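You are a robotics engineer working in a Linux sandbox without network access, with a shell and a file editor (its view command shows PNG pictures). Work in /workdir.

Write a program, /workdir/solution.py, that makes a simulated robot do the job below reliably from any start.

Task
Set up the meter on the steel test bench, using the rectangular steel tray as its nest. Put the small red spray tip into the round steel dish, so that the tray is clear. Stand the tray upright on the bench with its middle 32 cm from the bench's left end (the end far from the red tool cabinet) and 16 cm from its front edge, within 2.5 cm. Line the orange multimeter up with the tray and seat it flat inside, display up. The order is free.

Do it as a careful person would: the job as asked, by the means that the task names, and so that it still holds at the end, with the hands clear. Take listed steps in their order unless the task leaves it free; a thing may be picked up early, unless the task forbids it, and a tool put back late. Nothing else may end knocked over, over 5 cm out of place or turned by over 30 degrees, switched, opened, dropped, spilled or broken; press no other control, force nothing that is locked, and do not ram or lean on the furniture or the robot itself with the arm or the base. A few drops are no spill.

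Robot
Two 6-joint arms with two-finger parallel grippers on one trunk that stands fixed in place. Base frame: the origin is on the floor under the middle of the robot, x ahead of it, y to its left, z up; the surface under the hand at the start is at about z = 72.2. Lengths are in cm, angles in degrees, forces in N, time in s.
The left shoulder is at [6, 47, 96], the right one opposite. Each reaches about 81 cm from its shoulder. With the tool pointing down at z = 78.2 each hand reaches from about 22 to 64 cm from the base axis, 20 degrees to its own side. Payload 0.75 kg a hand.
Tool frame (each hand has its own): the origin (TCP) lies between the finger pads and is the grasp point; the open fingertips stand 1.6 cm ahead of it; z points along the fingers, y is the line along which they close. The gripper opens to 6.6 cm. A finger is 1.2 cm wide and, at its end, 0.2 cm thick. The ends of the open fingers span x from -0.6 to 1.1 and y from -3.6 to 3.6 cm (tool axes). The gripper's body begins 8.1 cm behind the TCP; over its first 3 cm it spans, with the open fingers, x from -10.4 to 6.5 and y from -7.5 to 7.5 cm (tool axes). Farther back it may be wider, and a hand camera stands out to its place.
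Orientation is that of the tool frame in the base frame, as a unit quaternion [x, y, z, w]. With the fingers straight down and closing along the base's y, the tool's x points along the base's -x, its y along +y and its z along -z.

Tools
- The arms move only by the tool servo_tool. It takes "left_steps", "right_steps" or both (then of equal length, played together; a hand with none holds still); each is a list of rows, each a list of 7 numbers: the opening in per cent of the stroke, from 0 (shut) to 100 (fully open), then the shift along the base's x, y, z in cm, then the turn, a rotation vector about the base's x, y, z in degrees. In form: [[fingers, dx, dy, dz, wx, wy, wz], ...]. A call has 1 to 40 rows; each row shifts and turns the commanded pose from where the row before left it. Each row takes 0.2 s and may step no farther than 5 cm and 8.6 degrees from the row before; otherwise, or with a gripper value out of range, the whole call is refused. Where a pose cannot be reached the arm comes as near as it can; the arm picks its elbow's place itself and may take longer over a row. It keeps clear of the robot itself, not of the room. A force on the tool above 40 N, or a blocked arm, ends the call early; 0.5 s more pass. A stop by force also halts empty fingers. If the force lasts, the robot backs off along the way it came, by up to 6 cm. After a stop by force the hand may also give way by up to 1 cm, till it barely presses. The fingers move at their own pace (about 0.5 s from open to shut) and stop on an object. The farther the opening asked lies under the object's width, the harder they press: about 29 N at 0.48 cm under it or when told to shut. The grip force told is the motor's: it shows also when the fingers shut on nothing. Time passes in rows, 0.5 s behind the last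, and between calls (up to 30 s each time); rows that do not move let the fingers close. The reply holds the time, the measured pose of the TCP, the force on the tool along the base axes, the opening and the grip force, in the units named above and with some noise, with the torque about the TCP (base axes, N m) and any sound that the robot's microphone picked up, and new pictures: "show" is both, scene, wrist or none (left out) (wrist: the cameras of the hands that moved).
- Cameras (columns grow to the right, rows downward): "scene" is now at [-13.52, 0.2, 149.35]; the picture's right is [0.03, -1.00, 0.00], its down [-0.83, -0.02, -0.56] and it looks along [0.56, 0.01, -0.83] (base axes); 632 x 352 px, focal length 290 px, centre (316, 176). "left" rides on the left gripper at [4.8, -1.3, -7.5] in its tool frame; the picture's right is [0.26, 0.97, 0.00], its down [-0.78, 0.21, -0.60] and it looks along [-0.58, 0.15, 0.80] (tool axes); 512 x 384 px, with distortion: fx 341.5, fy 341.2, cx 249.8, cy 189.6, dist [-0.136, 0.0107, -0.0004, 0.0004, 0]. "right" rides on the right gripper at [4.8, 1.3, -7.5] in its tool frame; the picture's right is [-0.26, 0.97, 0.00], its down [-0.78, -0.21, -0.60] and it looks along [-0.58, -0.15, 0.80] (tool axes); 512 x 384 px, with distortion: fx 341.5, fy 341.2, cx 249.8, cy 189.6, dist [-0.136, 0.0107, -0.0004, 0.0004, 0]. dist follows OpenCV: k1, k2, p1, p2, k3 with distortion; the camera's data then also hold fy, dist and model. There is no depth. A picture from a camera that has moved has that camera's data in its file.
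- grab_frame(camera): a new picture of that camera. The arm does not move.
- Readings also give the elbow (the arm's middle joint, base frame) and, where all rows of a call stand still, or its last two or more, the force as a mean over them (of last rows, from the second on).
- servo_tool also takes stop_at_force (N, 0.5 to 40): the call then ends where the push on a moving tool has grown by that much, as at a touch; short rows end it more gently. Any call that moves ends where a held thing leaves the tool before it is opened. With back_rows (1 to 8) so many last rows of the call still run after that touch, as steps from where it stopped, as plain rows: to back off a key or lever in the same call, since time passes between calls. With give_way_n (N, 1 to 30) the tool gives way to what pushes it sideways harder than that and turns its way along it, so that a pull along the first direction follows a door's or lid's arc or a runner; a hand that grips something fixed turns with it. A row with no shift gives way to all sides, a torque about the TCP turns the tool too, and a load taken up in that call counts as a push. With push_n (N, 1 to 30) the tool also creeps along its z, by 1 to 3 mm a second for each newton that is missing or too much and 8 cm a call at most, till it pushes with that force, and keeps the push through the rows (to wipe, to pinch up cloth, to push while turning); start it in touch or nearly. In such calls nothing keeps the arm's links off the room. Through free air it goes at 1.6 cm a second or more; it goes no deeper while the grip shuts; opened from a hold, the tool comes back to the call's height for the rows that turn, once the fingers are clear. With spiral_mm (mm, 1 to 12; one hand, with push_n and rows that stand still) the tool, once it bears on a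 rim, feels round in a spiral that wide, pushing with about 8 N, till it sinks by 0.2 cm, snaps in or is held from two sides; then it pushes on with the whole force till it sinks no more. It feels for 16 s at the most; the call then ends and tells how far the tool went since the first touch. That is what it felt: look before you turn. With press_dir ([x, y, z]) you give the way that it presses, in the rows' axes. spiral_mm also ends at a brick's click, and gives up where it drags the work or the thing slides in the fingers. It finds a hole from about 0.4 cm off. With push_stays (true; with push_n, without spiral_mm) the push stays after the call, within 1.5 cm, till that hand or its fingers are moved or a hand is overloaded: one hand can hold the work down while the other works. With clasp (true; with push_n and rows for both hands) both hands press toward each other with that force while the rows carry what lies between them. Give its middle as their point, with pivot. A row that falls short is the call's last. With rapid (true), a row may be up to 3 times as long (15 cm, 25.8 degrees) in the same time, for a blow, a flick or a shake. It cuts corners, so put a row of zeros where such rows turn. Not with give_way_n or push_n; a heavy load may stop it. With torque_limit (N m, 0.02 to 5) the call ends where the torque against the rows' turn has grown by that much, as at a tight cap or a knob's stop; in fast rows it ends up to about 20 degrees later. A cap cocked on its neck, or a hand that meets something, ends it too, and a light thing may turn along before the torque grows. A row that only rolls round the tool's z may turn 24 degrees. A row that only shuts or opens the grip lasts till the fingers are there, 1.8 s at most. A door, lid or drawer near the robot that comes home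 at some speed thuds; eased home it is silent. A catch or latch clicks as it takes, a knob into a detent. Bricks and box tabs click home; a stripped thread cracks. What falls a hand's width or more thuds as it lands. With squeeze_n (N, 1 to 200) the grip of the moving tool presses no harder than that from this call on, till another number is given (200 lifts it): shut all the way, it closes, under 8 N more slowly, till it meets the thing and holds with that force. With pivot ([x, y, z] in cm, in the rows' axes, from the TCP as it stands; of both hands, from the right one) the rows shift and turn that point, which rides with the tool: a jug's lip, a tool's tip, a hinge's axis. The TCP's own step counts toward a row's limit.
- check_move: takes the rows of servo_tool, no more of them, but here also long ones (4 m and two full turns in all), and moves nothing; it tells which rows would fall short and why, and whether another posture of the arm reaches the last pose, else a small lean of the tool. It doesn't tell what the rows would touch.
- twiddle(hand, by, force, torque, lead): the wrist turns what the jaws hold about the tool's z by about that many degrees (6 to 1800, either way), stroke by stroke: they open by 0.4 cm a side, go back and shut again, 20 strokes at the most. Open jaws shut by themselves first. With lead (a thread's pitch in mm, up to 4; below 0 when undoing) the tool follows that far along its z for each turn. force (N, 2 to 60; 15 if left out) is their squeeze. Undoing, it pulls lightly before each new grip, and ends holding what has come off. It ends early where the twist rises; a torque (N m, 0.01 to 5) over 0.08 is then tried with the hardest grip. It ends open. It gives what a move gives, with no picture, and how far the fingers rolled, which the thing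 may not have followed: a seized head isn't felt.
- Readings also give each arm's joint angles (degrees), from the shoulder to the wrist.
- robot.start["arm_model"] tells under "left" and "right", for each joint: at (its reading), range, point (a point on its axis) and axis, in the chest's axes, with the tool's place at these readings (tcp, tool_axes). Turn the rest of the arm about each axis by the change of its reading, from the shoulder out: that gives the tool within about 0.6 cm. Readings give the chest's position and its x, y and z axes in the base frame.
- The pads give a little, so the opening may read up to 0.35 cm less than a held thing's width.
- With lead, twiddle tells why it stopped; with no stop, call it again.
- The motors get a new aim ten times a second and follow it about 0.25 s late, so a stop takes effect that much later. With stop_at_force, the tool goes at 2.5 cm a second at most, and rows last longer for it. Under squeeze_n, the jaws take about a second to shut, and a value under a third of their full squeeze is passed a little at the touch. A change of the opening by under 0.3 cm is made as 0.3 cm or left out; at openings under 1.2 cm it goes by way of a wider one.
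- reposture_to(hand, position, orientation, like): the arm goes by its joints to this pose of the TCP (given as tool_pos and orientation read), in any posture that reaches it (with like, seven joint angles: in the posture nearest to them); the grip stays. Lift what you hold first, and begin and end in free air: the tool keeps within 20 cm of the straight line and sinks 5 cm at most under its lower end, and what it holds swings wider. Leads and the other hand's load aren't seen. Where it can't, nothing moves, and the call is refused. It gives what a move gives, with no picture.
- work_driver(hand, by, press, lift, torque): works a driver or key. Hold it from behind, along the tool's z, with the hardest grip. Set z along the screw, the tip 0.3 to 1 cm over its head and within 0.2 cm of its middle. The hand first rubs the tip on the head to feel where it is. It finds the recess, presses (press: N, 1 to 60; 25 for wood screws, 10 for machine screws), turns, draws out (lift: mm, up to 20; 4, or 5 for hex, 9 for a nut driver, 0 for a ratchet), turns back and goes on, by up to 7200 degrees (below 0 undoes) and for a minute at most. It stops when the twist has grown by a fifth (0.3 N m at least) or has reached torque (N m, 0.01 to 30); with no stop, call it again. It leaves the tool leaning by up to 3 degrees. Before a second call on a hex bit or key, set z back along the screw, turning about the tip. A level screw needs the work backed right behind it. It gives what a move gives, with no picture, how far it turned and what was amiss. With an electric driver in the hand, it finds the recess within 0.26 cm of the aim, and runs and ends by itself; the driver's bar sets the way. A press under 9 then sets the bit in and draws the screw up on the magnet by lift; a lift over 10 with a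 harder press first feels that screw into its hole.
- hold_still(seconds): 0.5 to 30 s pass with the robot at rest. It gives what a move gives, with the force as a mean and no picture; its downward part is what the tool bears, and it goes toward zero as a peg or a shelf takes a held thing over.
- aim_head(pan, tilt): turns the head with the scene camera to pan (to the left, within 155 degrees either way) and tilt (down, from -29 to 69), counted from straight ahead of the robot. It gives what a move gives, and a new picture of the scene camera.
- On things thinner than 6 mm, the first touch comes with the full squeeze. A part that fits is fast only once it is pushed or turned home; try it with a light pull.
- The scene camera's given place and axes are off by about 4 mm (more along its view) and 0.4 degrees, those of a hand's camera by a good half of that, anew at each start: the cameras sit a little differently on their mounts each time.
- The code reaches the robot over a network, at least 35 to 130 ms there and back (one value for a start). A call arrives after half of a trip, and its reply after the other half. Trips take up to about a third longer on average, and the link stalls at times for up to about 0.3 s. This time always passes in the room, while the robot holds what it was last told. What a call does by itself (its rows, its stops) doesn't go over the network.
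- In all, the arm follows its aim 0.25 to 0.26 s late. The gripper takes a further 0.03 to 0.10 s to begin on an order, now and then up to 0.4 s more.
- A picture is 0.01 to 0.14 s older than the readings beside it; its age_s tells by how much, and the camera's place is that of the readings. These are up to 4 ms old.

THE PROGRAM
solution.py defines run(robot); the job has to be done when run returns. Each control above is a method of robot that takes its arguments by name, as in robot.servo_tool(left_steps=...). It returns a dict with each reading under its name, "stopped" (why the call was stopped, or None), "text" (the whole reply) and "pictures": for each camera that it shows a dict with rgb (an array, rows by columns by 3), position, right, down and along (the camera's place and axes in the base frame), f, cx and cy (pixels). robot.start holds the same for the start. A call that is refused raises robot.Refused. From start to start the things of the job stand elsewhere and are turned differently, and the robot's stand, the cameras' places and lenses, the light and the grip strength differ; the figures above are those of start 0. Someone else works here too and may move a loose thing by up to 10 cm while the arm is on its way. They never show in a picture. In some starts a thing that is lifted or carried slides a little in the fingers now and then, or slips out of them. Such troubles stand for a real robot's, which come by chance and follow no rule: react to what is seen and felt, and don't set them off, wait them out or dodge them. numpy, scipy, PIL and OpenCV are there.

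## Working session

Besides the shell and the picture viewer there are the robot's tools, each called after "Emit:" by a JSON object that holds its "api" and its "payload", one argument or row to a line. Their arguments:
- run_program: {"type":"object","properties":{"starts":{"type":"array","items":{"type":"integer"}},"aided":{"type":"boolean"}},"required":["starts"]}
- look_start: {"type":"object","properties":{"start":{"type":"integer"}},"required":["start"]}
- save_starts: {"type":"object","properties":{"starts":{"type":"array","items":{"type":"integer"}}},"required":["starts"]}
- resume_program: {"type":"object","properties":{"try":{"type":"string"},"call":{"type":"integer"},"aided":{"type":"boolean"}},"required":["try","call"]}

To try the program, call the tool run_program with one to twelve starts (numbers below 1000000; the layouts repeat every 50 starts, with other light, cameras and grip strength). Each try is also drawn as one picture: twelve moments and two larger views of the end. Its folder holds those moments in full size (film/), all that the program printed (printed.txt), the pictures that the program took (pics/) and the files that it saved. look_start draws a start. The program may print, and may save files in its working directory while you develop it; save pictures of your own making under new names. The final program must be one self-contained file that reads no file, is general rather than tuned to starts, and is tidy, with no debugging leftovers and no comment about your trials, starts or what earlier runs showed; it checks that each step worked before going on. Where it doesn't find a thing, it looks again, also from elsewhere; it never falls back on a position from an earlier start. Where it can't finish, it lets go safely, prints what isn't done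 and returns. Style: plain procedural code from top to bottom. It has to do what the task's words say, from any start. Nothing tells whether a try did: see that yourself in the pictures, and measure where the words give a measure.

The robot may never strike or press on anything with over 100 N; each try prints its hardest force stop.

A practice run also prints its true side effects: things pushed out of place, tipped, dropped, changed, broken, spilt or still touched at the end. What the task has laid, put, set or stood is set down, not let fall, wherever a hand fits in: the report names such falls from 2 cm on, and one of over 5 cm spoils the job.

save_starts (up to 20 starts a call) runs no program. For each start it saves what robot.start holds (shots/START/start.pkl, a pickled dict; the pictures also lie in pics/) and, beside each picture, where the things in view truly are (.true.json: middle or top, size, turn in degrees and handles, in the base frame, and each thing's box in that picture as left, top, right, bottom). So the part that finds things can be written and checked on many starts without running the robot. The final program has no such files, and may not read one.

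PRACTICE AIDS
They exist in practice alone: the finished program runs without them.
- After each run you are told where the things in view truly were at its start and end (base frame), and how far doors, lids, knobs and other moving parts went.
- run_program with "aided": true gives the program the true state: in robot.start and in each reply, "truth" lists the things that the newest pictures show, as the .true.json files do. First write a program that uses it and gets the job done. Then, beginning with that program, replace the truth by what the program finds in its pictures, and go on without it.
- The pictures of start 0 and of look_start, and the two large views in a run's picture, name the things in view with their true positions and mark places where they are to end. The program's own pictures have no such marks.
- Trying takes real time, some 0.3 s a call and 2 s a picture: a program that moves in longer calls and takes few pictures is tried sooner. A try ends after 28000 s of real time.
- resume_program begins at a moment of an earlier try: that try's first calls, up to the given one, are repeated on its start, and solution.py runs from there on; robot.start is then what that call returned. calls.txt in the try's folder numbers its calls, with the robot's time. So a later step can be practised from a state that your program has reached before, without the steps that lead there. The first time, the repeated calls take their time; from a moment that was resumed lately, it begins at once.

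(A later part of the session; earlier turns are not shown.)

```bash
cd /workdir; cat src/a_see.py
```

```text
"""Sets up the multimeter in the steel tray.

The tray is carried to its place by one wall and the red tip is put into the dish. The meter is wider than a
gripper opens, so both hands clasp it between their lower fingertips, turn it if need be, and seat it.
Before each step the head camera surveys the bench; the hand cameras then refine what it found.
Poses of things are [x, y, z of the underside, heading of the short axis, tilt about x, tilt about y].
"""
import cv2
import numpy as np
from numpy.linalg import norm
from scipy.spatial.transform import Rotation as Rot
import copy, pickle, time  # DEV
LOG = []  # DEV
np.set_printoptions(precision=2, suppress=True, linewidth=220)  # DEV

BENCH_Z = 72.2
FROM_LEFT, FROM_FRONT = 32.0, 16.0
METER = np.array([4.9, 8.0, 5.6])        # half width, half length, height
PLATE = np.array([3.8, 6.83, 4.65])      # the meter's dark face: half width, half length, height
DISPLAY = np.array([3.05, 2.5, 5.97])    # half width, from, to
TRAY = np.array([6.48, 8.98, 3.5])       # half width, half length, height
DISH = np.array([7.4, 4.2])              # radius, height
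FLOOR = 0.4                              # of the tray and of the dish
PLATFORM = np.array([18.7, 78.0, 84.0])  # the robot's own platform: front, underside, top
GRID = np.stack(np.meshgrid(np.arange(0, 95, 0.5), np.arange(-80, 70, 0.5), indexing="ij"), -1)
UP = np.array([0.0, 0.0, 1.0])
FLAT = np.array([1, 1, 1e-3, 1, 1e-3, 1e-3])


# ---------------------------------------------------------------- geometry

def unit(v):
    return v / (norm(v, axis=-1, keepdims=True) + 1e-12)


def heading(degrees):
    return np.array([np.cos(np.radians(degrees)), np.sin(np.radians(degrees)), 0.0])


def wrap(degrees, period=360):
    return (degrees + period / 2) % period - period / 2


def spin(vector):
    return cv2.Rodrigues(np.array(vector, float))[0]


def spin_of(matrix):
    return Rot.from_matrix(matrix).as_rotvec()


def axes_of(degrees):
    return np.array([heading(degrees)[:2], heading(degrees + 90)[:2]])


def at_height(xy, height):
    return np.concatenate([xy, np.full(xy.shape[:-1] + (1,), BENCH_Z + height)], -1)


def flat_pose(xy, turn=0.0):
    return np.array([xy[0], xy[1], BENCH_Z, turn, 0, 0], float)


def place(points, pose, pivot=None):
    """Model points at one pose or many; the tilt turns about pivot."""
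    many = pose.reshape(-1, 6)
    zero = np.zeros(len(many))
    turn = Rot.from_rotvec(np.c_[zero, zero, many[:, 3]], degrees=True).as_matrix()
    tilt = Rot.from_rotvec(np.c_[many[:, 4:6], zero], degrees=True).as_matrix()
    about = many[:, None, :3] if pivot is None else pivot
    out = (points @ turn.transpose(0, 2, 1) + many[:, None, :3] - about) @ tilt.transpose(0, 2, 1) + about
    return out.reshape(pose.shape[:-1] + points.shape)


def outline(half_x, y0, y1, z, spacing, radius=0.01):
    """Points along a rectangle with rounded corners, and their outward normals."""
    corners = np.array([[-half_x, y0, z], [half_x, y0, z], [half_x, y1, z], [-half_x, y1, z]])
    points = np.vstack([np.linspace(a, b, max(2, int(norm(b - a) / spacing)) + 2)[1:-1]
                        for a, b in zip(corners, np.roll(corners, -1, 0))])
    core = np.clip(points, corners[0] + [radius, radius, 0], corners[2] - [radius, radius, 0])
    normals = unit(points - core)
    return core + radius * normals, normals


def beyond(xy, pose, size):
    """How far points lie outside a thing's footprint; below zero inside it."""
    over = np.abs((xy[..., :2] - pose[:2]) @ axes_of(pose[3]).T) - size[:2] + 1.5
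    return norm(np.maximum(over, 0), axis=-1) + np.minimum(over.max(-1), 0) - 1.5


def disc(radius):
    return cv2.getStructuringElement(cv2.MORPH_ELLIPSE, (int(4 * radius) + 1,) * 2)


# ---------------------------------------------------------------- pictures

def project(pic, points):
    q = (points - pic["position"]) @ np.array([pic["right"], pic["down"], pic["along"]]).T
    depth = np.maximum(q[..., 2], 0.5)
    x, y = q[..., 0] / depth, q[..., 1] / depth
    if "dist" in pic:
        k1, k2, p1, p2 = pic["dist"][:4]
        r = np.minimum(x * x + y * y, 2.0)
        s = 1 + k1 * r + k2 * r * r
        x, y = x * s + 2 * p1 * x * y + p2 * (r + 2 * x * x), y * s + p1 * (r + 2 * y * y) + 2 * p2 * x * y
    return np.stack([pic["cx"] + pic["f"] * x, pic["cy"] + pic.get("fy", pic["f"]) * y], -1)


def sample(image, pixels):
    """Bilinear values of an image at any array of pixels."""
    flat = pixels.reshape(-1, 2).astype(np.float32)
    n = len(flat)
    flat = np.vstack([flat, np.zeros((-n % 512, 2), np.float32)]).reshape(-1, 512, 2)
    out = cv2.remap(image, flat, None, cv2.INTER_LINEAR, borderMode=cv2.BORDER_CONSTANT, borderValue=0)
    return out.reshape((-1,) + image.shape[2:])[:n].reshape(pixels.shape[:-1] + image.shape[2:])


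def read(pic, layers, points):
    """The values of each layer where a picture shows these points."""
    return np.moveaxis(sample(np.dstack(layers).astype(np.float32), project(pic, points)), -1, 0)


def blur(image, sigma):
    return cv2.GaussianBlur(image.astype(np.float32), (0, 0), sigma)


def lightness(pic, sigma):
    return blur(np.log(pic["rgb"].mean(2) + 8.0), sigma)


def orangeness(pic):
    r, g, b = blur(pic["rgb"], 0.6).transpose(2, 0, 1)
    hue = (g - b) / np.maximum(r - b, 1)
    vivid = np.clip(((r - b) / (r + g + b + 25) - 0.17) / 0.12, 0, 1)
    return vivid * np.clip((hue - 0.2) / 0.15, 0, 1) * np.clip((0.95 - hue) / 0.15, 0, 1)


def redness(pic):
    r, g, b = blur(pic["rgb"], 0.6).transpose(2, 0, 1)
    hue = (g - b) / np.maximum(r - b, 1)
    return np.clip(((r - g) / (r + g + 20) - 0.14) / 0.12, 0, 1) * np.clip((0.4 - hue) / 0.15, 0, 1)


def against_bench(pic):
    """How much lighter and how much bluer than the bench each pixel of a scene picture is."""
    logs = blur(np.log(pic["rgb"] + 8.0), 0.7)
    middle = read(pic, [logs, pic["free"]], at_height(GRID[66:120, 110:210], 0))
    logs -= np.median(middle[:3, middle[3] > 0.99], axis=1)
    return logs.mean(2), logs[..., 2] - logs[..., 0]


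def without(pic, pose, size, margin=0.3):
    """A picture in which a thing no longer counts as free view."""
    ring = outline(size[0] + margin, -size[1] - margin, size[1] + margin, 0, 1.0, 1.5)[0]
    points = place(np.vstack([ring, ring + UP * min(size[2], PLATE[2])]), pose)
    points = points[(points - pic["position"]) @ pic["along"] > 1]
    free = pic["free"].copy()
    if len(points) > 2:
        cv2.fillConvexPoly(free, cv2.convexHull(project(pic, points).astype(np.int32)), 0)
    return dict(pic, free=free)


# ---------------------------------------------------------------- fitting models

def search(score, guess, spread, rounds=9, count=900):
    """Cross-entropy search for the pose with the best score."""
    rng = np.random.default_rng(0)
    poses = guess + rng.normal(size=(3 * count, 6)) * spread
    for k in range(rounds):
        value = score(poses) - 0.006 * (((poses - guess) / spread) ** 2).sum(1)
        best = poses[np.argsort(-value)[:40]]
        step = (best[rng.integers(0, 40, count)] - best[rng.integers(0, 40, count)]) * 0.5
        step += rng.normal(size=(count, 6)) * spread * 0.1 * 0.7 ** k
        poses = np.vstack([best, best[rng.integers(0, 20, count)] + step])
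    return best[0], score(best[:1])[0]


def scan(score, places, turns):
    """The best pose near the best of many places, and its score."""
    poses = np.vstack([np.c_[at_height(places, 0), np.tile([turn, 0, 0], (len(places), 1))] for turn in turns])
    values = np.concatenate([score(part) for part in np.array_split(poses, len(poses) // 4000 + 1)])
    found = []
    for _ in range(6):
        best = poses[values.argmax()]
        values[norm(poses[:, :2] - best[:2], axis=1) < 3] = -9
        found.append(search(score, best, FLAT * [1.5, 1.5, 1, 8, 1, 1], 6, 200))
    return max(found, key=lambda pair: pair[1])


def fit_edges(pic, points, normals, respond, pose, guess, spread, pivot, reaches):
    """Draws a model's edges onto the picture's. Gives the pose, its covariance, the share of the edges
    in view, and the share of these that were found."""
    tangents = np.cross(UP, normals)
    for reach in reaches:
        at = project(pic, place(points, pose, pivot))
        across = unit(project(pic, place(points + 0.02 * tangents, pose, pivot)) - at)[:, ::-1] * [1, -1]
        across *= np.sign(((project(pic, place(points + 0.02 * normals, pose, pivot)) - at) * across).sum(1))[:, None]
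        offsets = np.arange(-reach - 1, reach + 1.01, 0.25)
        pixels = at[:, None] + offsets[:, None] * across[:, None]
        strength = respond(pixels)
        free = sample(pic["free"], pixels).min(1) > 0.99
        peak = (strength * np.exp(-0.5 * (offsets / (1.2 * reach)) ** 2)).argmax(1)
        top = strength[np.arange(len(peak)), peak]
        near = np.clip(strength - 0.6 * top[:, None], 0, None) * (np.abs(offsets - offsets[peak, None]) < 1.6)
        target = at + ((near * offsets).sum(1) / (near.sum(1) + 1e-9))[:, None] * across
        found = free & (top > 1)
        for _ in range(4):
            trial = project(pic, place(points, pose + np.vstack([np.zeros(6), 0.01 * np.eye(6)]), pivot))
            miss = ((trial - target) * across).sum(-1)
            slope = (miss[1:] - miss[0]).T / 0.01
            weight = found * np.minimum(top / 3, 1) / (1 + (miss[0] / max(0.3 * reach, 0.5)) ** 2) ** 2
            firmness = slope.T @ (slope * weight[:, None])
            pull = slope.T @ (weight * miss[0]) + (pose - guess) / spread ** 2
            pose = pose - np.linalg.solve(firmness + np.diag(1 / spread ** 2), pull)
    return {"pose": pose, "doubt": np.linalg.inv(firmness / 4 + np.diag(0.1 / spread ** 2)), "view": free.mean(),
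            "found": (found & (np.abs(miss[0]) < 1.2)).sum() / max(free.sum(), 1)}


def fit_meter(pic, guess, spread, pivot=None):
    """Fits the meter near a guess: first by its colours, then by the edges of its face and display."""
    scale = pic["f"] / norm(guess[:3] - pic["position"])
    orange = blur(orangeness(pic), max(0.5, 0.25 * scale))
    light = blur(np.log(pic["rgb"][..., 1] + 10.0), max(0.5, 0.25 * scale))
    toward = unit(pic["position"] - guess[:3]) @ spin(UP * np.radians(guess[3]))
    ring, out = outline(METER[0] - 0.3, 0.3 - METER[1], METER[1] - 0.3, 3.4, 1.6)
    ring = ring[out @ toward > -0.35]
    face = np.array([[x, y, PLATE[2]] for x in (-3.1, -1, 1, 3.1) for y in (-6.1, -3.5, -1, 1.7)])
    glass = np.array([[x, y, PLATE[2]] for x in (-2.4, -0.8, 0.8, 2.4) for y in (3.1, 4.2, 5.3)])
    around, out = outline(METER[0] + 1, -METER[1] - 1, METER[1] + 1, 2.2, 2.5)
    around[:, 2] -= 2 * np.clip(out @ toward, 0, 1)
    probes, parts = np.vstack([ring, face, glass, around]), np.cumsum([len(ring), len(face), len(glass)])
    layers = np.dstack([orange * pic["free"], light * pic["free"], pic["free"]])

    def score(poses):
        r, f, g, a = (part.sum(1).T for part in np.split(sample(layers, project(pic, place(probes, poses, pivot))), parts, 1))
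        contrast = np.clip(g[1] / (g[2] + 0.01) - f[1] / (f[2] + 0.01), -1, 1.3) * np.minimum(g[2] / 6, 1) * np.minimum(f[2] / 6, 1)
        return r[0] / (0.7 * r[2] + 0.3 * len(ring)) + 0.5 * contrast - f[0] / len(face) - g[0] / len(glass) - a[0] / len(around)

    pose, _ = search(score, guess, spread)
    toward = unit(pic["position"] - pose[:3]) @ spin(UP * np.radians(pose[3]))
    plate, plate_out = outline(PLATE[0], -PLATE[1], PLATE[1], PLATE[2], 0.5)
    plate[plate_out @ toward > 0, 2] -= 0.2
    glass, glass_out = outline(*DISPLAY, PLATE[2] + 0.02, 0.4)
    red, green = blur(pic["rgb"][..., 0], 0.6), blur(pic["rgb"][..., 1], 0.6)

    def respond(pixels):
        return np.gradient(np.vstack([sample(red, pixels[:len(plate)]), -sample(green, pixels[len(plate):])]), axis=1)

    reach = max(2.0, 0.6 * scale)
    return fit_edges(pic, np.vstack([plate, glass]), np.vstack([plate_out, glass_out]), respond,
                     pose, guess, spread, pivot, np.maximum([reach, reach / 2, reach / 4, 0], 1.5))


def fit_tray(pic, guess, spread, pivot=None):
    """Fits the tray near a guess in a hand's picture, by the thin bright line of its rim."""
    scale = pic["f"] / norm(guess[:3] - pic["position"])
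    light = lightness(pic, 1.0)
    rim, out = outline(TRAY[0], -TRAY[1], TRAY[1], TRAY[2] - 0.03, 0.4, 1.5)
    edges = np.clip(np.hypot(*np.gradient(light)) / 0.03, 0, 1) + np.clip((light - lightness(pic, 3.0)) / 0.06, 0, 1)
    free = cv2.erode(pic["free"], np.ones((7, 7)))
    layers = np.dstack([blur(edges, 0.12 * scale) * free, free])

    def score(poses):
        value, seen = sample(layers, project(pic, place(rim[::2], poses, pivot))).mean(1).T
        return value / (0.7 * seen + 0.3)

    def respond(pixels):
        profile = cv2.blur(sample(light, pixels), (1, 3))
        padded = np.pad(profile, ((0, 0), (10, 10)), "edge")
        before, after = padded[:, :-20], padded[:, 20:]
        return np.maximum(profile - (before + after) / 2, 0) / 0.03 + np.abs(after - before) / 0.2

    pose, _ = search(score, guess, spread, 7, 500)
    return fit_edges(pic, rim, out, respond, pose, guess, spread, pivot, [max(4, 0.3 * scale), 3.5, 3])


# ---------------------------------------------------------------- finding things

def find_bench(pic):
    """The bench's turn and how far out its back edge and its left end lie, or None. Beyond them it is paler."""
    light, blue = against_bench(pic)

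    def steps(turn, along, across, axis):
        grid = np.stack(np.meshgrid(along, across, indexing="ij"), -1) @ axes_of(turn)
        pale, free = np.moveaxis(read(pic, [light + 2 * blue, pic["free"]], at_height(grid, 0)), axis + 1, 1)
        inside = np.clip((0.6 - np.abs(pale[:-7])) / 0.3, 0, 1) * free[:-7] * free[7:]
        return (np.clip(pale[7:] - pale[5:-2], -0.5, 0.5) * inside).mean(1)

    along, across, turns = np.arange(50, 105, 0.25), np.arange(-10, 70, 0.25), np.arange(-10, 10.1, 0.25)
    backs = np.array([steps(turn, along, across[:160], 0) for turn in turns])
    k, edge = np.unravel_index(backs.argmax(), backs.shape)
    lefts = steps(turns[k], along[edge + 6] - np.arange(2, 26, 0.5), across, 1)
    if min(backs.max(), lefts.max()) < 0.06:
        return None
    return {"turn": turns[k], "back": along[edge + 6], "left": across[lefts.argmax() + 6]}


def find_front(pic, bench):
    """How far out the bench's front edge lies, or None, from a hand that looks back at the lighter floor below it."""
    along, across = np.arange(5, 45, 0.1), bench["left"] - np.arange(1.5, 30, 0.25)
    points = at_height(np.stack(np.meshgrid(along, across, indexing="ij"), -1) @ axes_of(bench["turn"]), 0)
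    light, free = read(pic, [lightness(pic, 1.0), cv2.erode(pic["free"], np.ones((5, 5)))], points)
    eye = pic["position"]
    passing = eye[2] + (BENCH_Z - eye[2]) * (eye[0] - PLATFORM[0]) / np.maximum(eye[0] - points[..., 0], 0.1)
    free = free * (passing < PLATFORM[1] - 0.7)
    seen = free[:-8] * free[8:]
    steps = (np.clip((light[:-8] - light[8:]) / 0.25, 0, 1) * seen).sum(1) / np.maximum(seen.sum(1), 30)
    print("   front", along[steps.argmax() + 4], np.sort(steps[::10])[-4:], steps.max())  # DEV
    top = np.flatnonzero((steps > 0.9 * steps.max()) & (np.abs(np.arange(len(steps)) - steps.argmax()) < 10))
    return along[top + 4].mean() if steps.max() > 0.3 else None


def on_bench(bench, xy, margin):
    along, across = np.moveaxis(xy[..., :2] @ axes_of(bench["turn"]).T, -1, 0)
    return (along > bench.get("front", 12) + margin) & (along < bench["back"] - margin) & (across < bench["left"] - margin)


def find_meter(pic, bench):
    """The meter's pose anywhere on the bench, or None."""
    orange, free = read(pic, [orangeness(pic), pic["free"]], at_height(GRID, 3))
    ring = cv2.circle(np.zeros((41, 41), np.float32), (20, 20), 13, 1, 10)
    middle = GRID.reshape(-1, 2)[(cv2.filter2D(orange * free, -1, ring) * on_bench(bench, GRID, 0)).argmax()]
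    for spread in (FLAT * [3, 3, 1, 300, 1, 1], np.array([3, 3, 1.5, 300, 10, 10])):
        fit = fit_meter(pic, flat_pose(middle), spread)
        print("   meter", fit["pose"], fit["view"], fit["found"])  # DEV
        if fit["view"] > 0.4 and fit["found"] > 0.8:
            return fit["pose"]
    return None


def find_tray(pic, bench):
    """The tray's pose in a scene picture, or None: its walls are darker than the bench and its plain floor."""
    dark = (lightness(pic, 2.5) - lightness(pic, 0.7)) / 0.12 * cv2.erode(pic["free"], np.ones((3, 3)))
    layers = np.clip(np.dstack([dark, np.abs(dark)]), -1, 1)
    rim, out = outline(TRAY[0] - 0.1, 0.1 - TRAY[1], TRAY[1] - 0.1, 2.7, 2.0)
    floor = np.array([[x, y, TRAY[2]] for x in (-3.5, 0, 3.5) for y in (-6, -3, 3, 6)])
    probes = np.vstack([rim, rim - 1.2 * UP, floor])

    def score(poses):
        values = sample(layers, project(pic, place(probes, poses)))
        toward = unit(pic["position"] - poses[:, :3])
        facing = np.abs((place(out, poses * [0, 0, 0, 1, 0, 0]) * toward[:, None]).sum(-1))
        weight = np.tile(np.minimum(facing + 0.1, 0.35), 2)
        return (values[:, :2 * len(rim), 0] * weight).sum(1) / weight.sum(1) - 0.7 * values[:, 2 * len(rim):, 1].mean(1)

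    places = np.stack(np.meshgrid(np.arange(22, 72, 0.8), np.arange(-25, 50, 0.8)), -1)
    pose, value = scan(score, places[on_bench(bench, places, 4)], np.arange(0, 180, 7.5))
    print("   tray", pose, value)  # DEV
    return pose if value > 0.22 else None


def find_dish(pic, bench):
    """The dish's pose in a scene picture, or None: its inside is brighter than all that lies round it."""
    layers = np.dstack([lightness(pic, 0.7), pic["free"]])
    ring = np.array([heading(a) for a in range(0, 360, 12)])
    probes = np.vstack([ring * (DISH[0] + d) for d in (-1.8, -0.5, 0.8, 2.6)]) + UP * DISH[1]

    def score(poses):
        light, free = sample(layers, project(pic, place(probes, poses))).reshape(-1, 4, len(ring), 2).T
        step = np.clip(light[:, :2] - light[:, 2:].max(1, keepdims=True), -0.1, 0.35).mean(1)
        return (step * free.min(1)).sum(0) / np.maximum(free.min(1).sum(0), 18) / 0.35

    places = GRID[44::2, 80::2]
    pose, value = scan(score, places[on_bench(bench, places, 5)], [0])
    print("   dish", pose[:2], value)  # DEV
    return pose if value > 0.28 else None


def find_tip(pic, bench):
    """Where the red disc of the tip lies, or None: a small round red patch with nothing red or black round it."""
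    light = lightness(pic, 0.7)
    black = light < np.median(light[pic["free"] > 0]) - 0.9
    red, black = read(pic, [redness(pic) * pic["free"], black * pic["free"]], at_height(GRID, FLOOR + 0.3))
    ring = np.float32(disc(3.5) - np.pad(disc(2), 3))
    value = cv2.filter2D(red, -1, np.float32(disc(1.5))) / 4 - cv2.filter2D(red + 0.4 * black, -1, ring) / 4
    value *= on_bench(bench, GRID, 0)
    middle = GRID.reshape(-1, 2)[value.argmax()]
    print("   tip", middle, value.max())  # DEV
    if value.max() < 1.0:
        return None
    fine = middle + np.stack(np.meshgrid(*[np.arange(-2.5, 2.51, 0.1)] * 2), -1)
    red = read(pic, [redness(pic), pic["free"]], at_height(fine, FLOOR + 0.55))[0]
    hull = cv2.moments(cv2.convexHull(fine[red > 0.5 * red.max()].astype(np.float32)))
    return np.array([hull["m10"], hull["m01"]]) / hull["m00"] if hull["m00"] > 0.5 else None


def clutter_heights(pic):
    """Heights over the grid of the dark and the coloured things, each taken to be about as tall as it is wide."""
    light, blue, free = read(pic, [*against_bench(pic), pic["free"]], at_height(GRID, 1))
    dark = np.uint8((blue > 0.16) & (light < 0.5) & (free > 0.9))
    heights = cv2.morphologyEx(dark | ((blue < -0.16) & (free > 0.9)), cv2.MORPH_OPEN, disc(0.5)) * np.float32(3.6)
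    heights[cv2.morphologyEx(dark, cv2.MORPH_OPEN, disc(3)) > 0] = 9
    heights[cv2.dilate(cv2.morphologyEx(dark, cv2.MORPH_OPEN, disc(5.5)), disc(3)) > 0] = 30
    return heights
```

```bash
cd /workdir; cat src/b_arm.py
```

```text
# ---------------------------------------------------------------- the arms

HANDS = ("left", "right")
JOINTS = [0, 1, 3, 4, 5, 6]
SAG = np.array([0.0, 0.027, 0.009, 0.035, 0.023, 0.0])          # degrees for each cm of lever
FRICTION = np.array([0.14, 0.43, 0.26, 0.03, 0.15, 0.13])       # degrees, without load
STIFFNESS = np.array([230.0, 240.0, 510.0, 90.0, 200.0, 50.0])  # N cm for each degree
# What an arm's readings may be off by: its joints, its camera's place and axes, and a shift against the head camera.
OFFSETS = np.r_[1.0, 0.7, 0.7, 2.2, 2.2, 2.5, [0.2] * 3, [0.35] * 3, [0.7] * 3]
SLOTS = {"left": slice(0, 15), "right": slice(15, 30), "meter": slice(30, 33), "tray": slice(33, 36)}
OPENING = 6.6


def aim(toward, lean, roll=0.0):
    """Tool axes with the fingers leaning from straight down toward a heading."""
    n, lean = heading(toward), np.radians(lean)
    z = n * np.sin(lean) - UP * np.cos(lean)
    x = -n * np.cos(lean) - UP * np.sin(lean)
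    return np.c_[x, np.cross(z, x), z] @ spin(UP * np.radians(roll))


def new_job(robot):
    """All that is known: the arms, the things, and one Kalman filter over their errors."""
    start = robot.start
    job = {"robot": robot, "doubt": np.diag(np.r_[OFFSETS, OFFSETS, np.ones(6)] ** 2)}
    job.update(dict.fromkeys(("bench", "goal", "meter", "tray", "dish", "tip")))
    chest, axes = np.array(start["chest position"]), np.array(start["chest axes"])
    for hand in HANDS:
        model = start["arm_model"][hand]
        job[hand] = {"at": np.radians(model["at"])[JOINTS], "range": np.radians(model["range"])[JOINTS],
                     "points": chest + np.array(model["point"])[JOINTS] @ axes,
                     "axes": unit(np.array(model["axis"])[JOINTS] @ axes),
                     "tcp": chest + np.array(model["tcp"]) @ axes,
                     "tool": Rot.from_matrix((np.array(model["tool_axes"]) @ axes).T).as_matrix(),
                     "error": np.zeros(15), "touch": np.zeros(3), "grip": 100.0}
    take(job, start)
    for hand in HANDS:
        relax(job[hand])
    return job


def forward(arm, q):
    """Tool place, tool axes, Jacobian and joint places at these joint angles."""
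    turn, shift, axes, points = np.eye(3), np.zeros(3), [], []
    for axis, point, angle in zip(arm["axes"], arm["points"], q - arm["at"]):
        axes.append(turn @ axis)
        points.append(turn @ point + shift)
        step = spin(axes[-1] * angle)
        turn, shift = step @ turn, step @ (shift - points[-1]) + points[-1]
    p, axes, points = turn @ arm["tcp"] + shift, np.array(axes), np.array(points)
    return p, turn @ arm["tool"], np.vstack([np.cross(axes, p - points).T, axes.T]), points


def inverse(arm, p, tool, q):
    """Joint angles near q for a pose."""
    scale = np.r_[1, 1, 1, 20, 20, 20]
    for _ in range(40):
        at, axes, jac, _ = forward(arm, q)
        miss = np.r_[p - at, spin_of(tool @ axes.T)] * scale
        if norm(miss) < 0.005:
            break
        jac = jac * scale[:, None]
        step = np.linalg.solve(jac.T @ jac + 0.5 * np.eye(6), jac.T @ miss)
        q = np.clip(q + step * min(1, 0.3 / np.abs(step).max()), *arm["range"].T)
    return q


def error_map(arm, q):
    """How an arm's offsets shift and turn its camera about the tool point (cm, degrees)."""
    _, tool, jac, _ = forward(arm, q)
    m = np.zeros((6, 15))
    m[:, :6] = jac * np.r_[[np.pi / 180] * 3, 1, 1, 1][:, None]
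    m[:3, 6:9], m[3:, 9:12], m[:3, 12:] = tool, tool, np.eye(3)
    return m


def tool_error(arm, q):
    e = error_map(arm, q) @ (arm["error"] * np.r_[[1] * 6, [0] * 6, [1] * 3])
    return e[:3], spin(np.radians(e[3:]))


def lead(arm, q):
    """The pose to command so that the soft joints come to rest at q and press with the arm's push."""
    p, tool, jac, points = forward(arm, q)
    sag = SAG * jac[2]
    load = np.cross(jac[3:].T, p + tool @ arm["touch"] - points) @ arm["push"] / STIFFNESS
    friction = FRICTION + 0.45 * np.abs(sag + 0.5 * load)
    return forward(arm, q + np.radians(sag + load + arm["slack"] * friction + arm["bias"]))[:2]


def relax(arm):
    """The arm's command is now the one that holds it where it is."""
    arm["slack"], arm["bias"], arm["push"] = np.zeros(6), np.zeros(6), np.zeros(3)
    arm["command"] = lead(arm, arm["q"])


def take(job, reply):
    """Notes a reply's readings, corrected by what is known of each arm's offsets."""
    fresh = reply is not job.get("reply")  # DEV
    job["reply"] = reply
    for hand in HANDS:
        arm = job[hand]
        arm["read"] = np.array(reply[hand + "_tool_pos"]), Rot.from_quat(reply[hand + "_orientation"]).as_matrix()
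        arm["q"] = inverse(arm, *arm["read"], np.radians(reply[hand + "_joint angles"])[JOINTS])
        shift, turn = tool_error(arm, arm["q"])
        arm["p"], arm["R"] = arm["read"][0] + shift, turn @ arm["read"][1]
        arm["width"] = reply[hand + "_gripper_width"]
    if fresh: LOG.append(dict(reply=reply, job=copy.deepcopy({k: v for k, v in job.items() if k not in ("robot", "reply", "clutter")})))  # DEV


def between(a, b, t):
    return a[0] + t * (b[0] - a[0]), spin(t * spin_of(b[1] @ a[1].T)) @ a[1]


def row_count(a, b, step, turn):
    return int(max(1, np.ceil(norm(b[0] - a[0]) / step), np.ceil(np.degrees(norm(spin_of(b[1] @ a[1].T))) / turn)))


def play(job, commands, show, rest, **options):
    """Sends a list of commanded poses for each hand. False if the robot stopped short."""
    rows = {hand: [] for hand in commands}
    for poses in zip(*commands.values()):
        n = max(row_count(job[hand]["command"], pose, 4.8, 8.4) for hand, pose in zip(commands, poses))
        for hand, pose in zip(commands, poses):
            p, tool = job[hand]["command"]
            row = np.r_[pose[0] - p, np.degrees(spin_of(pose[1] @ tool.T))] / n
            rows[hand] += [[job[hand]["grip"], *row.tolist()]] * n
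            job[hand]["command"] = pose
    for hand in rows:
        rows[hand] += [[job[hand]["grip"], 0, 0, 0, 0, 0, 0]] * rest
    total = max(map(len, rows.values()))
    for first in range(0, total, 40):
        steps = {hand + "_steps": part[first:first + 40] for hand, part in rows.items()}
        take(job, job["robot"].servo_tool(show=show if first + 40 >= total else "none", **steps, **options))
        if job["reply"]["stopped"]:
            print("Stopped:", job["reply"]["stopped"])
            for hand in commands:
                relax(job[hand])
            return False
    return True


def move(job, ways, step=3.5, show="none", rest=1, learn=0.6, **options):
    """Takes each hand through its list of poses, and learns from what it then misses the last one by."""
    legs = {hand: list(zip([(job[hand]["p"], job[hand]["R"])] + way, way)) for hand, way in ways.items()}
    counts = np.max([[row_count(a, b, step, min(6.5, 3 * step)) for a, b in way] for way in legs.values()], axis=0)
    commands, aims = {hand: [] for hand in ways}, {}
    for hand in ways:
        arm, q = job[hand], job[hand]["q"]
        for (a, b), n in zip(legs[hand], counts):
            for k in range(n):
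                before, (p, tool) = q, between(a, b, (k + 1) / n)
                for _ in range(2):
                    shift, turn = tool_error(arm, q)
                    q = inverse(arm, p - shift, turn.T @ tool, q)
                arm["slack"] = np.clip(arm["slack"] + np.degrees(q - before) / 0.1, -1, 1)
                commands[hand].append(lead(arm, q))
        aims[hand] = q
    if not play(job, commands, show, rest, **options):
        return False
    for hand in ways:
        miss = np.degrees(aims[hand] - job[hand]["q"]) * [0, 1, 1, 0, 1, 0]
        job[hand]["bias"] = np.clip(job[hand]["bias"] + learn * miss, -1.5, 1.5)
        job[hand]["miss"] = ways[hand][-1][0] - job[hand]["p"]  # DEV
    print("   #%d" % (len(LOG) - 1), *[(h[0], job[h]["miss"], np.degrees(job[h]["q"][3:]).round(), round(norm(job["reply"][h + "_force"]))) for h in ways])  # DEV
    return all(norm(way[-1][0] - job[hand]["p"]) < 2.5 for hand, way in ways.items())


def set_grip(job, hand, width):
    job[hand]["grip"] = 100 * width / OPENING
    return play(job, {hand: []}, "none", 4)


def travel(job, poses, show="none"):
    """Takes hands to these poses by a way that lies above everything on the bench."""
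    def raised(p, tool):
        return np.r_[p[:2], max(p[2], BENCH_Z + 18)], tool

    return move(job, {hand: [raised(job[hand]["p"], job[hand]["R"]), raised(*pose), pose] for hand, pose in poses.items()},
                step=4.2, show=show, rest=2, learn=0.3)


def hand_balls(width):
    """Balls [x, y, z, radius] in tool axes that cover a hand."""
    finger = [[0.2, 0.1, 1.2, 0.6], [0.3, 0.3, 0, 0.9], [0.5, 0.6, -1.7, 1.3], [0.7, 0.8, -3.8, 1.9], [0.5, 1.2, -6.5, 2.2]]
    body = [[0, y, -9.8, 2.4] for y in (-5.3, -2, 2, 5.3)]
    body += [[4.6, 0, -8.3, 1.9], [-4, 0, -13, 2.2], [-8, 0, -11.5, 3.0], [0, 0, -14, 3.5], [0, 0, -19, 3.5]]
    return np.array([[x, side * (width / 2 + y), z, r] for side in (-1, 1) for x, y, z, r in finger] + body)


def mask_balls(pic, points, radii):
    depth = (points - pic["position"]) @ pic["along"]
    for centre, radius, far in zip(np.round(project(pic, points)).astype(int), radii, depth):
        if far > 3:
            cv2.circle(pic["free"], centre.tolist(), int(radius * pic["f"] / far + 0.5), 0, -1)


def scene_picture(job):
    """The newest scene picture, with 1 in "free" where the robot does not hide the bench."""
    pic = job["reply"]["pictures"]["scene"]
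    pic = dict(pic, free=np.ones(pic["rgb"].shape[:2], np.float32))
    for arm in (job[hand] for hand in HANDS):
        balls, joints = hand_balls(arm["width"]), forward(arm, arm["q"])[3]
        mask_balls(pic, arm["p"] + balls[:, :3] @ arm["R"].T, balls[:, 3] + 0.4)
        mask_balls(pic, np.linspace(joints[[1, 2]], joints[[2, 4]], 10).reshape(-1, 3), [4.5] * 20)
    platform = np.array([[x, y, PLATFORM[2]] for x in (PLATFORM[0] + 0.8, -15) for y in (-60, 60)])
    cv2.fillConvexPoly(pic["free"], cv2.convexHull(project(pic, platform).astype(np.int32)), 0)
    return pic


def hand_picture(job, hand):
    """A hand's newest picture, its place corrected by the arm's offsets, with 0 in "free" where hands are."""
    arm, other, pic = job[hand], job[HANDS[hand == "left"]], job["reply"]["pictures"][hand]
    tcp, tool = arm["read"]
    free = np.ones(pic["rgb"].shape[:2], np.float32)
    finger = np.linspace([[-0.55, 0, 2.0], [1.0, 0, 1.9], [1.0, 0.4, 1.9], [-0.55, 0.4, 2.0]],
                         [[-2.3, 0, -5.5], [4.0, 0, -5.5], [4.0, 3.3, -5.5], [-2.3, 3.3, -5.5]], 9).reshape(-1, 3)
    for side in (-1, 1):
        points = tcp + (finger + [0, arm["width"] / 2 - 0.12, 0]) * [1, side, 1] @ tool.T
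        cv2.fillConvexPoly(free, cv2.convexHull(project(pic, points).astype(np.int32)), 0)
    e = error_map(arm, arm["q"]) @ arm["error"]
    turn = spin(np.radians(e[3:]))
    pic = dict(pic, free=free, position=tcp + e[:3] + turn @ (pic["position"] - tcp), pivot=tcp + e[:3],
               **{name: turn @ pic[name] for name in ("right", "down", "along")})
    balls = hand_balls(other["width"])
    mask_balls(pic, other["p"] + balls[:, :3] @ other["R"].T, balls[:, 3] + 0.3)
    return pic


def note(job, name, pose):
    """Takes a thing's pose from the head camera, unless that only confirms what is known more exactly."""
    known, slot = job[name], SLOTS[name]
    if known is not None and norm(pose[:2] - known[:2]) < 1.0 and abs(wrap(pose[3] - known[3], 180)) < 4:
        return
    job[name] = pose
    job["doubt"][slot], job["doubt"][:, slot] = 0, 0
    job["doubt"][slot, slot] = np.diag([0.1, 0.1, 0.6] if name == "meter" else [0.25, 0.15, 2.5])


def observe(job, hand, name):
    """Refines a thing's pose and an arm's offsets by that hand's picture. False if it does not show it there."""
    arm, known, pic = job[hand], job[name], hand_picture(job, hand)
    if name == "tray":
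        pic = without(pic, job["meter"], METER)
    effect = np.zeros((6, 6))
    effect[:3, :3], effect[:3, 5] = np.eye(3), np.radians(np.cross(UP, known[:3] - pic["pivot"]))
    effect[[3, 4, 5], [5, 3, 4]] = 1
    m = np.zeros((6, 36))
    m[:, SLOTS[hand]], m[[0, 1, 3], SLOTS[name]] = -effect @ error_map(arm, arm["q"]), np.eye(3)
    job["doubt"][SLOTS[hand], SLOTS[hand]] += np.diag((0.08 * OFFSETS) ** 2)
    expected = m @ job["doubt"] @ m.T + np.diag(np.square([0.08, 0.08, 0.08, 0.3, 0.25, 0.25]))
    spread = 1.2 * np.sqrt(np.diag(expected)) + [0.3, 0.3, 0.2, 1, 0.7, 0.7]
    fit = (fit_meter if name == "meter" else fit_tray)(pic, known, spread, pic["pivot"])
    miss, weight = fit["pose"] - known, np.linalg.inv(expected + fit["doubt"])
    print("   observe", hand, name, miss, "view %.2f found %.2f chi %.1f" % (fit["view"], fit["found"], miss @ weight @ miss), np.sqrt(np.diag(fit["doubt"])))  # DEV
    if fit["view"] < 0.2 or fit["found"] < 0.7 or miss @ weight @ miss > 45:
        return False
    gain = job["doubt"] @ m.T @ weight
    job["doubt"] = job["doubt"] - gain @ m @ job["doubt"]
    for key, slot in SLOTS.items():
        if key in HANDS:
            job[key]["error"] += (gain @ miss)[slot]
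        elif job[key] is not None:
            job[key][[0, 1, 3]] += (gain @ miss)[slot]
    take(job, job["reply"])
    return True
```

```bash
cd /workdir; cat dev/ex8.py; cat dev/data.py dev/lay.py dev/mont.py; python3 dev/lay.py
```

```text
def truth(job,name='orange multimeter'):
    for e in LOG[::-1]:
        for t in e['reply'].get('truth',[]):
            if t['name']==name: return t
def tpose(job,name='orange multimeter'):
    t=truth(job,name); return np.array([*t['centre'][:2],BENCH_Z,t['yaw'],0,0])
STIFF=np.array([150,115,280,50,150,30.])
def side(m,hand):
    yaw=m[3]; want=-1 if hand=='left' else 1
    return yaw if heading(yaw)[1]*want>0 else yaw+180
def contact(roll,w):
    return np.array([-0.35,0,1.7]) if roll==0 else np.array([0.2,-np.sign(roll)*w/2,1.6])
def clasp_pose(m,hand,lean,z,gap,roll=0,w=6.6):
    yaw=side(m,hand); n=heading(yaw)
    R=aim(yaw,lean,roll)
    return (m[:3]-n*(METER[0]+gap)+UP*z-R@contact(roll,w),R)
def look(job,h):
    pic=hand_picture(job,h,job['reply']['pictures'][h]); g=tpose(job)
    v,q=fit_meter(pic,g,[1.2,1.2,.8,3,2.5,2.5],pic['pivot'])
    print('look',h,'q',round(q,2),calibrate(job,h,pic,v,g) if q>.55 else None)
def run(robot):
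    job={'robot':robot}
    for h in HANDS: job[h]=new_arm(robot.start,h)
    take(job,robot.start)
    try: test(job)
    finally: pickle.dump(LOG,open('log.pkl','wb'))
def tips(job): return {h:job[h]['p']+job[h]['R']@job[h]['touch'] for h in HANDS}
def squeeze(job):
    A=[];b=[]
    for h,s in zip(HANDS,(1,-1)):
        a=job[h]; qc,_=inverse(a,*a['command'],a['q']); p,R,J,pts=forward(a,a['q'])
        A.append(s*np.cross(J[3:,0],p+R@a['touch']-pts[0])[:2]); b.append(np.degrees(qc-a['q'])[0]*STIFFNESS[0])
    return np.linalg.solve(A,b)
def status(job,tag):
    t=truth(job); c=tips(job); mid=(c['left']+c['right'])/2
    print(tag,'meter',t['centre'],t['yaw'],t['tilt'],'mid-meter',mid-t['centre'],'sep',np.linalg.norm(c['left']-c['right']).round(2),'sq',squeeze(job),'t',job['reply']['time'])
    for h in HANDS:
        a=job[h]
        print('    ',h[0],'miss',a['miss'],'qmiss',a['qmiss'],'slack',a['slack'][:3],'bias',a['bias'][1:3],'F',a['force'],'w',a['width'])
def test(job):
    robot=job['robot']
    take(job,robot.aim_head(pan=0,tilt=57))
    for lean,w,zc,rl,force in ((38,6.6,2.2,0,13),(52,6.6,2.2,90,11),(45,0.0,2.2,0,13)):
        roll={'left':-rl,'right':rl}
        for h in HANDS: job[h]['grip']=100; job[h]['touch']=contact(roll[h],w)
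        for attempt in range(2):
            m=tpose(job)
            for l,z,gap in ((20,16,7),(38,9,6)):
                move(job,{h:[clasp_pose(m,h,l,z,gap)] for h in HANDS},show='wrist'); print([job[h]['miss'] for h in HANDS])
                for h in HANDS: look(job,h)
            m=tpose(job)
            P=lambda z,gap:{h:[clasp_pose(m,h,lean,z,gap,roll[h],w)] for h in HANDS}
            move(job,P(9,5),show='both'); print([job[h]['miss'] for h in HANDS])
            for h in HANDS: look(job,h)
            for h in HANDS: job[h]['grip']=w/6.6*100
            move(job,P(zc+1.5,1.8),show='both'); print([job[h]['miss'] for h in HANDS])
            move(job,P(zc,0.8),step=1,show='scene'); print([job[h]['miss'] for h in HANDS])
            if np.linalg.norm(tpose(job)[:2]-m[:2])<0.5: break
        n={h:heading(side(m,h)) for h in HANDS}; R={h:P(0,0)[h][0][1] for h in HANDS}
        for h in HANDS: job[h]['push']=n[h]*force*0.5
        move(job,P(zc,0),step=0.4,learn=0,show='scene'); status(job,f'== lean {lean} roll {rl} w {w} touch')
        c=tips(job); base=(c['left']+c['right'])/2
        def carry(shift,tag,up,learn=0.5):
            c=tips(job); d=np.linalg.norm(c['left']-c['right'])
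            for h in HANDS: job[h]['push']=n[h]*force+UP*up
            ok=move(job,{h:[(base+shift-n[h]*d/2-R[h]@job[h]['touch'],R[h])] for h in HANDS},step=0.7,learn=learn,show='scene'); status(job,tag)
            c=tips(job)
            return ok and abs((c['left'][2]+c['right'][2])/2-truth(job)['centre'][2]-(zc-2.8))<1.2
        ok=carry(np.zeros(3),'squeeze',0,0)
        for sh in ([0,0,.7],[0,0,1.5],[0,0,3],[0,0,5],[1.5,2,5.2],[3,5,5.4],[3,5,5],[1.5,2,4.5],[0,0,4],[0,0,2],[0,0,.7],[0,0,0]):
            if not ok: break
            ok=carry(np.array(sh),f'to {sh}',2.2)
        for h in HANDS: job[h]['push']=np.zeros(3); job[h]['bias']*=0
        move(job,{h:[(job[h]['p']-n[h]*1.5+UP*.3,R[h]),(job[h]['p']-n[h]*4+UP*6,R[h])] for h in HANDS},step=1.5,show='scene'); status(job,'open')
import sys,glob,pickle,re,time; sys.path.insert(0,'dev')
import numpy as np, cv2
from lay import truth as lay_truth
np.set_printoptions(precision=2,suppress=True,linewidth=220)
def logs(pat='01[34]_*'):
    for d in sorted(glob.glob('runs/'+pat),key=lambda s:int(s.split('start')[1])):
        yield int(d.split('start')[1]),pickle.load(open(d+'/log.pkl','rb'))
def things(log):
    T={}
    for e in log:
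        for t in e['reply'].get('truth',[]): T.setdefault(t['name'],t)
    return T
def sheet(ims,f,cols=5,sc=1):
    ims=[cv2.resize(np.clip(i,0,255).astype(np.uint8),None,fx=sc,fy=sc,interpolation=cv2.INTER_AREA if sc<1 else cv2.INTER_CUBIC) for i in ims]
    ims=[np.dstack([i]*3) if i.ndim==2 else i for i in ims]
    H=max(i.shape[0] for i in ims);W=max(i.shape[1] for i in ims)
    ims=[cv2.copyMakeBorder(i,0,H-i.shape[0]+2,0,W-i.shape[1]+2,0) for i in ims]
    while len(ims)%cols: ims.append(np.zeros_like(ims[0]))
    cv2.imwrite(f,np.vstack([np.hstack(ims[i:i+cols]) for i in range(0,len(ims),cols)])[...,::-1])
import json,numpy as np
def truth(i):
    T={}
    for c in ['scene','left','right']:
        for t in json.load(open(f'shots/{i}/pics/000_{c}.true.json'))['things']: T.setdefault(t['name'],t)
    return T
if __name__=='__main__':
  for i in range(30):
    T=truth(i); b=np.array(T['the steel test bench']['top'][:2])-5
    f=lambda n:'(%5.1f %5.1f %4.0f)'%(*(np.array(T[n]['centre'][:2])-b),T[n]['yaw']) if n in T else '(       -        )'
    print('%2d'%i,b,'meter',f('orange multimeter'),'tray',f('steel drip tray'),'dish',f('steel parts dish'),'gun',f('black spray gun'),'nip',f('brass hose nipple'),'un',f('brass hose union'),'filt',f('black filter housing'))
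  for n,t in truth(0).items(): print(n,t)
import sys,cv2,numpy as np
# mont.py out cols scale files...
out,cols,sc=sys.argv[1],int(sys.argv[2]),float(sys.argv[3])
ims=[]
for f in sys.argv[4:]:
    im=cv2.imread(f)
    if im is None: continue
    im=cv2.resize(im,None,fx=sc,fy=sc,interpolation=cv2.INTER_AREA if sc<1 else cv2.INTER_CUBIC)
    cv2.putText(im,'/'.join(f.split('/')[-3:])[-34:],(3,12),0,0.4,(0,255,255),1); ims.append(im)
H=max(i.shape[0] for i in ims);W=max(i.shape[1] for i in ims)
ims=[cv2.copyMakeBorder(i,0,H-i.shape[0],0,W-i.shape[1],0) for i in ims]
while len(ims)%cols: ims.append(np.zeros_like(ims[0]))
cv2.imwrite(out,np.vstack([np.hstack(ims[i:i+cols]) for i in range(0,len(ims),cols)]))
 0 [32. 10.] meter ( -4.6 -16.4    5) tray (  6.6  12.0  -90) dish ( 21.3  -7.2 -103) gun ( 19.9 -33.7  -80) nip (-10.0 -46.2  -50) un ( 10.6 -49.4 -110) filt ( 36.6 -28.3  -90)
 1 [47.  5.] meter ( -9.0 -18.0   77) tray (  0.0  15.5  -90) dish ( 20.1   9.0 -113) gun ( 13.3 -30.2  -80) nip (-10.0 -46.2  -50) un (  4.0 -45.9 -110) filt (       -        )
 2 [32. 10.] meter ( -3.9 -18.9   38) tray (  7.8  12.0  -90) dish ( 27.8  -3.0  -90) gun ( 21.1 -33.7  -80) nip (-10.0 -46.2  -50) un (       -        ) filt (       -        )
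 3 [37. 10.] meter (  1.1 -28.4  -27) tray (  7.5  12.0  -90) dish ( 27.5  -3.0  -90) gun ( 20.8 -33.7  -80) nip (-10.0 -46.2  -50) un ( 11.5 -49.4 -110) filt (       -        )
 4 [37.  5.] meter ( -5.4 -24.6  150) tray (  5.2  12.0  -90) dish ( 20.3 -11.0  -80) gun ( 18.5 -33.7  -80) nip (-10.0 -46.2  -50) un (  9.2 -49.4 -110) filt (       -        )
 5 [37.  5.] meter ( -5.8 -27.1 -180) tray ( -2.6  12.0  -90) dish ( 21.9   0.2  108) gun ( 10.7 -33.7  -80) nip (-10.0 -46.2  -50) un (  1.4 -49.4 -110) filt ( 27.4 -28.3  -90)
 6 [32.  5.] meter ( -0.4 -25.8  -36) tray (  8.6  12.0  -90) dish ( 28.6  -3.0  -90) gun (       -        ) nip (       -        ) un (       -        ) filt (       -        )
 7 [37. 15.] meter ( -6.6 -18.6   16) tray (  7.8  12.0  -90) dish ( 27.8  -3.0  -90) gun ( 21.1 -33.7  -80) nip (-10.0 -46.2  -50) un ( 11.8 -49.4 -110) filt (       -        )
 8 [37.  5.] meter ( -8.0 -18.1   91) tray ( -2.4  12.0  -90) dish ( 19.4 -12.0   85) gun ( 10.9 -33.7  -80) nip (-10.0 -46.2  -50) un (  1.6 -49.4 -110) filt ( 27.6 -28.3  -90)
 9 [42.  5.] meter ( -8.3 -23.1  -53) tray (  0.0  15.7  -90) dish ( 20.6   9.0  160) gun ( 13.3 -30.0  -80) nip (-10.0 -46.2  -50) un (  4.0 -45.6 -110) filt (       -        )
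10 [32. 10.] meter (  8.3 -18.0  -90) tray (  8.3  12.0  -90) dish (       -        ) gun (       -        ) nip (       -        ) un (       -        ) filt (       -        )
11 [37.  5.] meter ( -7.5 -22.2  154) tray (  3.8  12.0  -90) dish ( 23.8  -3.0  -90) gun ( 17.1 -33.7  -80) nip (-10.0 -46.2  -50) un (  7.8 -49.4 -110) filt ( 33.8 -28.3  -90)
12 [37.  5.] meter ( -5.7 -31.7 -158) tray (  0.0   8.0  -90) dish ( 21.1  -3.9    2) gun ( 13.3 -37.6  -80) nip (-10.0 -46.2  -50) un (       -        ) filt (       -        )
13 [37. 10.] meter ( -6.0 -22.3   78) tray (  3.2  12.0  -90) dish ( 19.3  -5.7  105) gun ( 16.5 -33.7  -80) nip (-10.0 -46.2  -50) un (  7.2 -49.4 -110) filt ( 33.2 -28.3  -90)
14 [37. 10.] meter ( -6.7 -23.5 -150) tray (  0.0   7.8  -90) dish ( 20.0  -1.0 -160) gun ( 13.3 -37.9  -80) nip (-10.0 -46.2  -50) un (  4.0 -53.6 -110) filt ( 30.0 -32.6  -90)
15 [37. 10.] meter ( -6.8 -20.9   67) tray (  0.0  16.3  -90) dish ( 21.0   0.3   54) gun ( 13.3 -29.4  -80) nip (       -        ) un (       -        ) filt (       -        )
16 [37. 10.] meter ( -4.8 -18.9   12) tray (  0.0   7.2  -90) dish ( 18.1 -14.9   87) gun ( 13.3 -38.5  -80) nip (-10.0 -46.2  -50) un (  4.0 -54.2 -110) filt ( 30.0 -33.1  -90)
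17 [32.  5.] meter ( -3.8 -18.2 -176) tray (  0.0  16.5  -90) dish ( 20.0   6.5    2) gun (       -        ) nip (       -        ) un (       -        ) filt (       -        )
18 [42.  5.] meter ( -7.6 -20.3  -89) tray (  0.0  15.5  -90) dish ( 21.6   3.9   -4) gun ( 13.3 -30.1  -80) nip (-10.0 -46.2  -50) un (  4.0 -45.8 -110) filt (       -        )
19 [37.  5.] meter ( -4.3 -22.3 -164) tray (  0.0  15.9  -90) dish ( 20.5  -4.2   61) gun ( 13.3 -29.8  -80) nip (-10.0 -46.2  -50) un (  4.0 -45.5 -110) filt ( 30.0 -24.5  -90)
20 [37.  5.] meter ( -6.3 -14.9  -88) tray (  0.0  15.0  -90) dish ( 19.1  -7.6  -13) gun (       -        ) nip (       -        ) un (       -        ) filt (       -        )
21 [37.  5.] meter ( -9.5 -26.0   94) tray (  0.0   8.1  -90) dish ( 19.0   4.1  -77) gun ( 13.3 -37.6  -80) nip (-10.0 -46.2  -50) un (  4.0 -53.3 -110) filt ( 30.0 -32.2  -90)
22 [37. 15.] meter ( -5.4 -24.9 -133) tray (  5.7  12.0  -90) dish ( 25.7  -3.0  -90) gun ( 19.0 -33.7  -80) nip (-10.0 -46.2  -50) un (  9.7 -49.4 -110) filt ( 35.7 -28.3  -90)
23 [37. 10.] meter ( -4.8 -21.9 -128) tray (  4.3  12.0  -90) dish ( 19.1  -5.2 -170) gun ( 17.6 -33.7  -80) nip (-10.0 -46.2  -50) un (  8.3 -49.4 -110) filt ( 34.3 -28.3  -90)
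24 [42.  5.] meter ( -4.1 -14.9   88) tray (  0.0   8.5  -90) dish ( 20.1  -1.1   77) gun (       -        ) nip (-10.0 -46.2  -50) un (       -        ) filt (       -        )
25 [37. 10.] meter ( -6.6 -15.3   84) tray (  0.0  16.1  -90) dish ( 21.3  -0.1    7) gun ( 13.3 -29.5  -80) nip (-10.0 -46.2  -50) un (  4.0 -45.2 -110) filt ( 30.0 -24.2  -90)
26 [37.  5.] meter ( -3.8 -23.1    3) tray (  0.0   8.3  -90) dish ( 20.0 -13.5 -156) gun ( 13.3 -37.4  -80) nip (-10.0 -46.2  -50) un (       -        ) filt (       -        )
27 [37. 10.] meter ( -6.0 -25.5 -113) tray (  3.2  12.0  -90) dish ( 20.6  -5.6  -21) gun (       -        ) nip (-10.0 -46.2  -50) un (       -        ) filt (       -        )
28 [42.  5.] meter ( -6.2 -21.1  173) tray (  0.0  16.2  -90) dish ( 20.9   7.7 -102) gun ( 13.3 -29.5  -80) nip (-10.0 -46.2  -50) un (  4.0 -45.2 -110) filt ( 30.0 -24.2  -90)
29 [37.  5.] meter ( -1.3 -18.7 -159) tray (  5.2  12.0  -90) dish ( 22.0  -6.4 -167) gun (       -        ) nip (       -        ) un (       -        ) filt (       -        )
red spray tip {'name': 'red spray tip', 'centre': [38.6, 22.0, 74.0], 'size': [2.8, 2.8, 2.9], 'yaw': -90.0, 'tilt': 0, 'foot_top_z': [72.6, 75.5], 'box': [248, 167, 257, 177]}
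parts dish {'name': 'parts dish', 'top': [53.3, 2.8, 73.6], 'size': [9.4, 9.4], 'yaw': -103.0}
steel drip tray {'name': 'steel drip tray', 'centre': [38.6, 22.0, 73.9], 'size': [13.0, 18.0, 3.5], 'yaw': -90.0, 'tilt': 0, 'foot_top_z': [72.2, 75.7], 'box': [226, 146, 275, 198]}
the steel test bench {'name': 'the steel test bench', 'top': [37.0, 15.0, 72.2], 'size': [40.0, 32.0], 'yaw': -90.0}
orange multimeter {'name': 'orange multimeter', 'centre': [27.4, -6.4, 75.0], 'size': [9.8, 16.0, 5.6], 'yaw': 5.0, 'tilt': 0, 'foot_top_z': [72.2, 77.8], 'box': [314, 187, 371, 220]}
drip tray {'name': 'drip tray', 'top': [38.6, 22.0, 72.6], 'size': [12.4, 17.4], 'yaw': -90.0}
steel parts dish {'name': 'steel parts dish', 'centre': [53.3, 2.8, 74.3], 'size': [15.0, 14.6, 4.2], 'yaw': -103.0, 'tilt': 0, 'foot_top_z': [72.2, 76.4], 'box': [291, 117, 336, 153]}
black spray gun {'name': 'black spray gun', 'centre': [51.9, -23.7, 73.8], 'size': [22.3, 14.9, 3.2], 'yaw': -80.0, 'tilt': 0, 'foot_top_z': [72.2, 75.4], 'box': [355, 122, 428, 158]}
brass hose nipple {'name': 'brass hose nipple', 'centre': [22.0, -36.2, 73.9], 'size': [3.5, 3.0, 3.5], 'yaw': -50.0, 'tilt': 0, 'foot_top_z': [72.2, 75.7], 'box': [440, 218, 453, 223]}
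black filter housing {'name': 'black filter housing', 'centre': [68.6, -18.3, 76.6], 'size': [10.6, 8.2, 8.8], 'yaw': -90.0, 'tilt': 0, 'foot_top_z': [72.2, 80.9], 'box': [361, 92, 389, 116]}
brass hose union {'name': 'brass hose union', 'centre': [42.6, -39.4, 73.7], 'size': [3.9, 3.4, 3.0], 'yaw': -110.0, 'tilt': 0, 'foot_top_z': [72.2, 75.2], 'box': [435, 160, 449, 173]}
```

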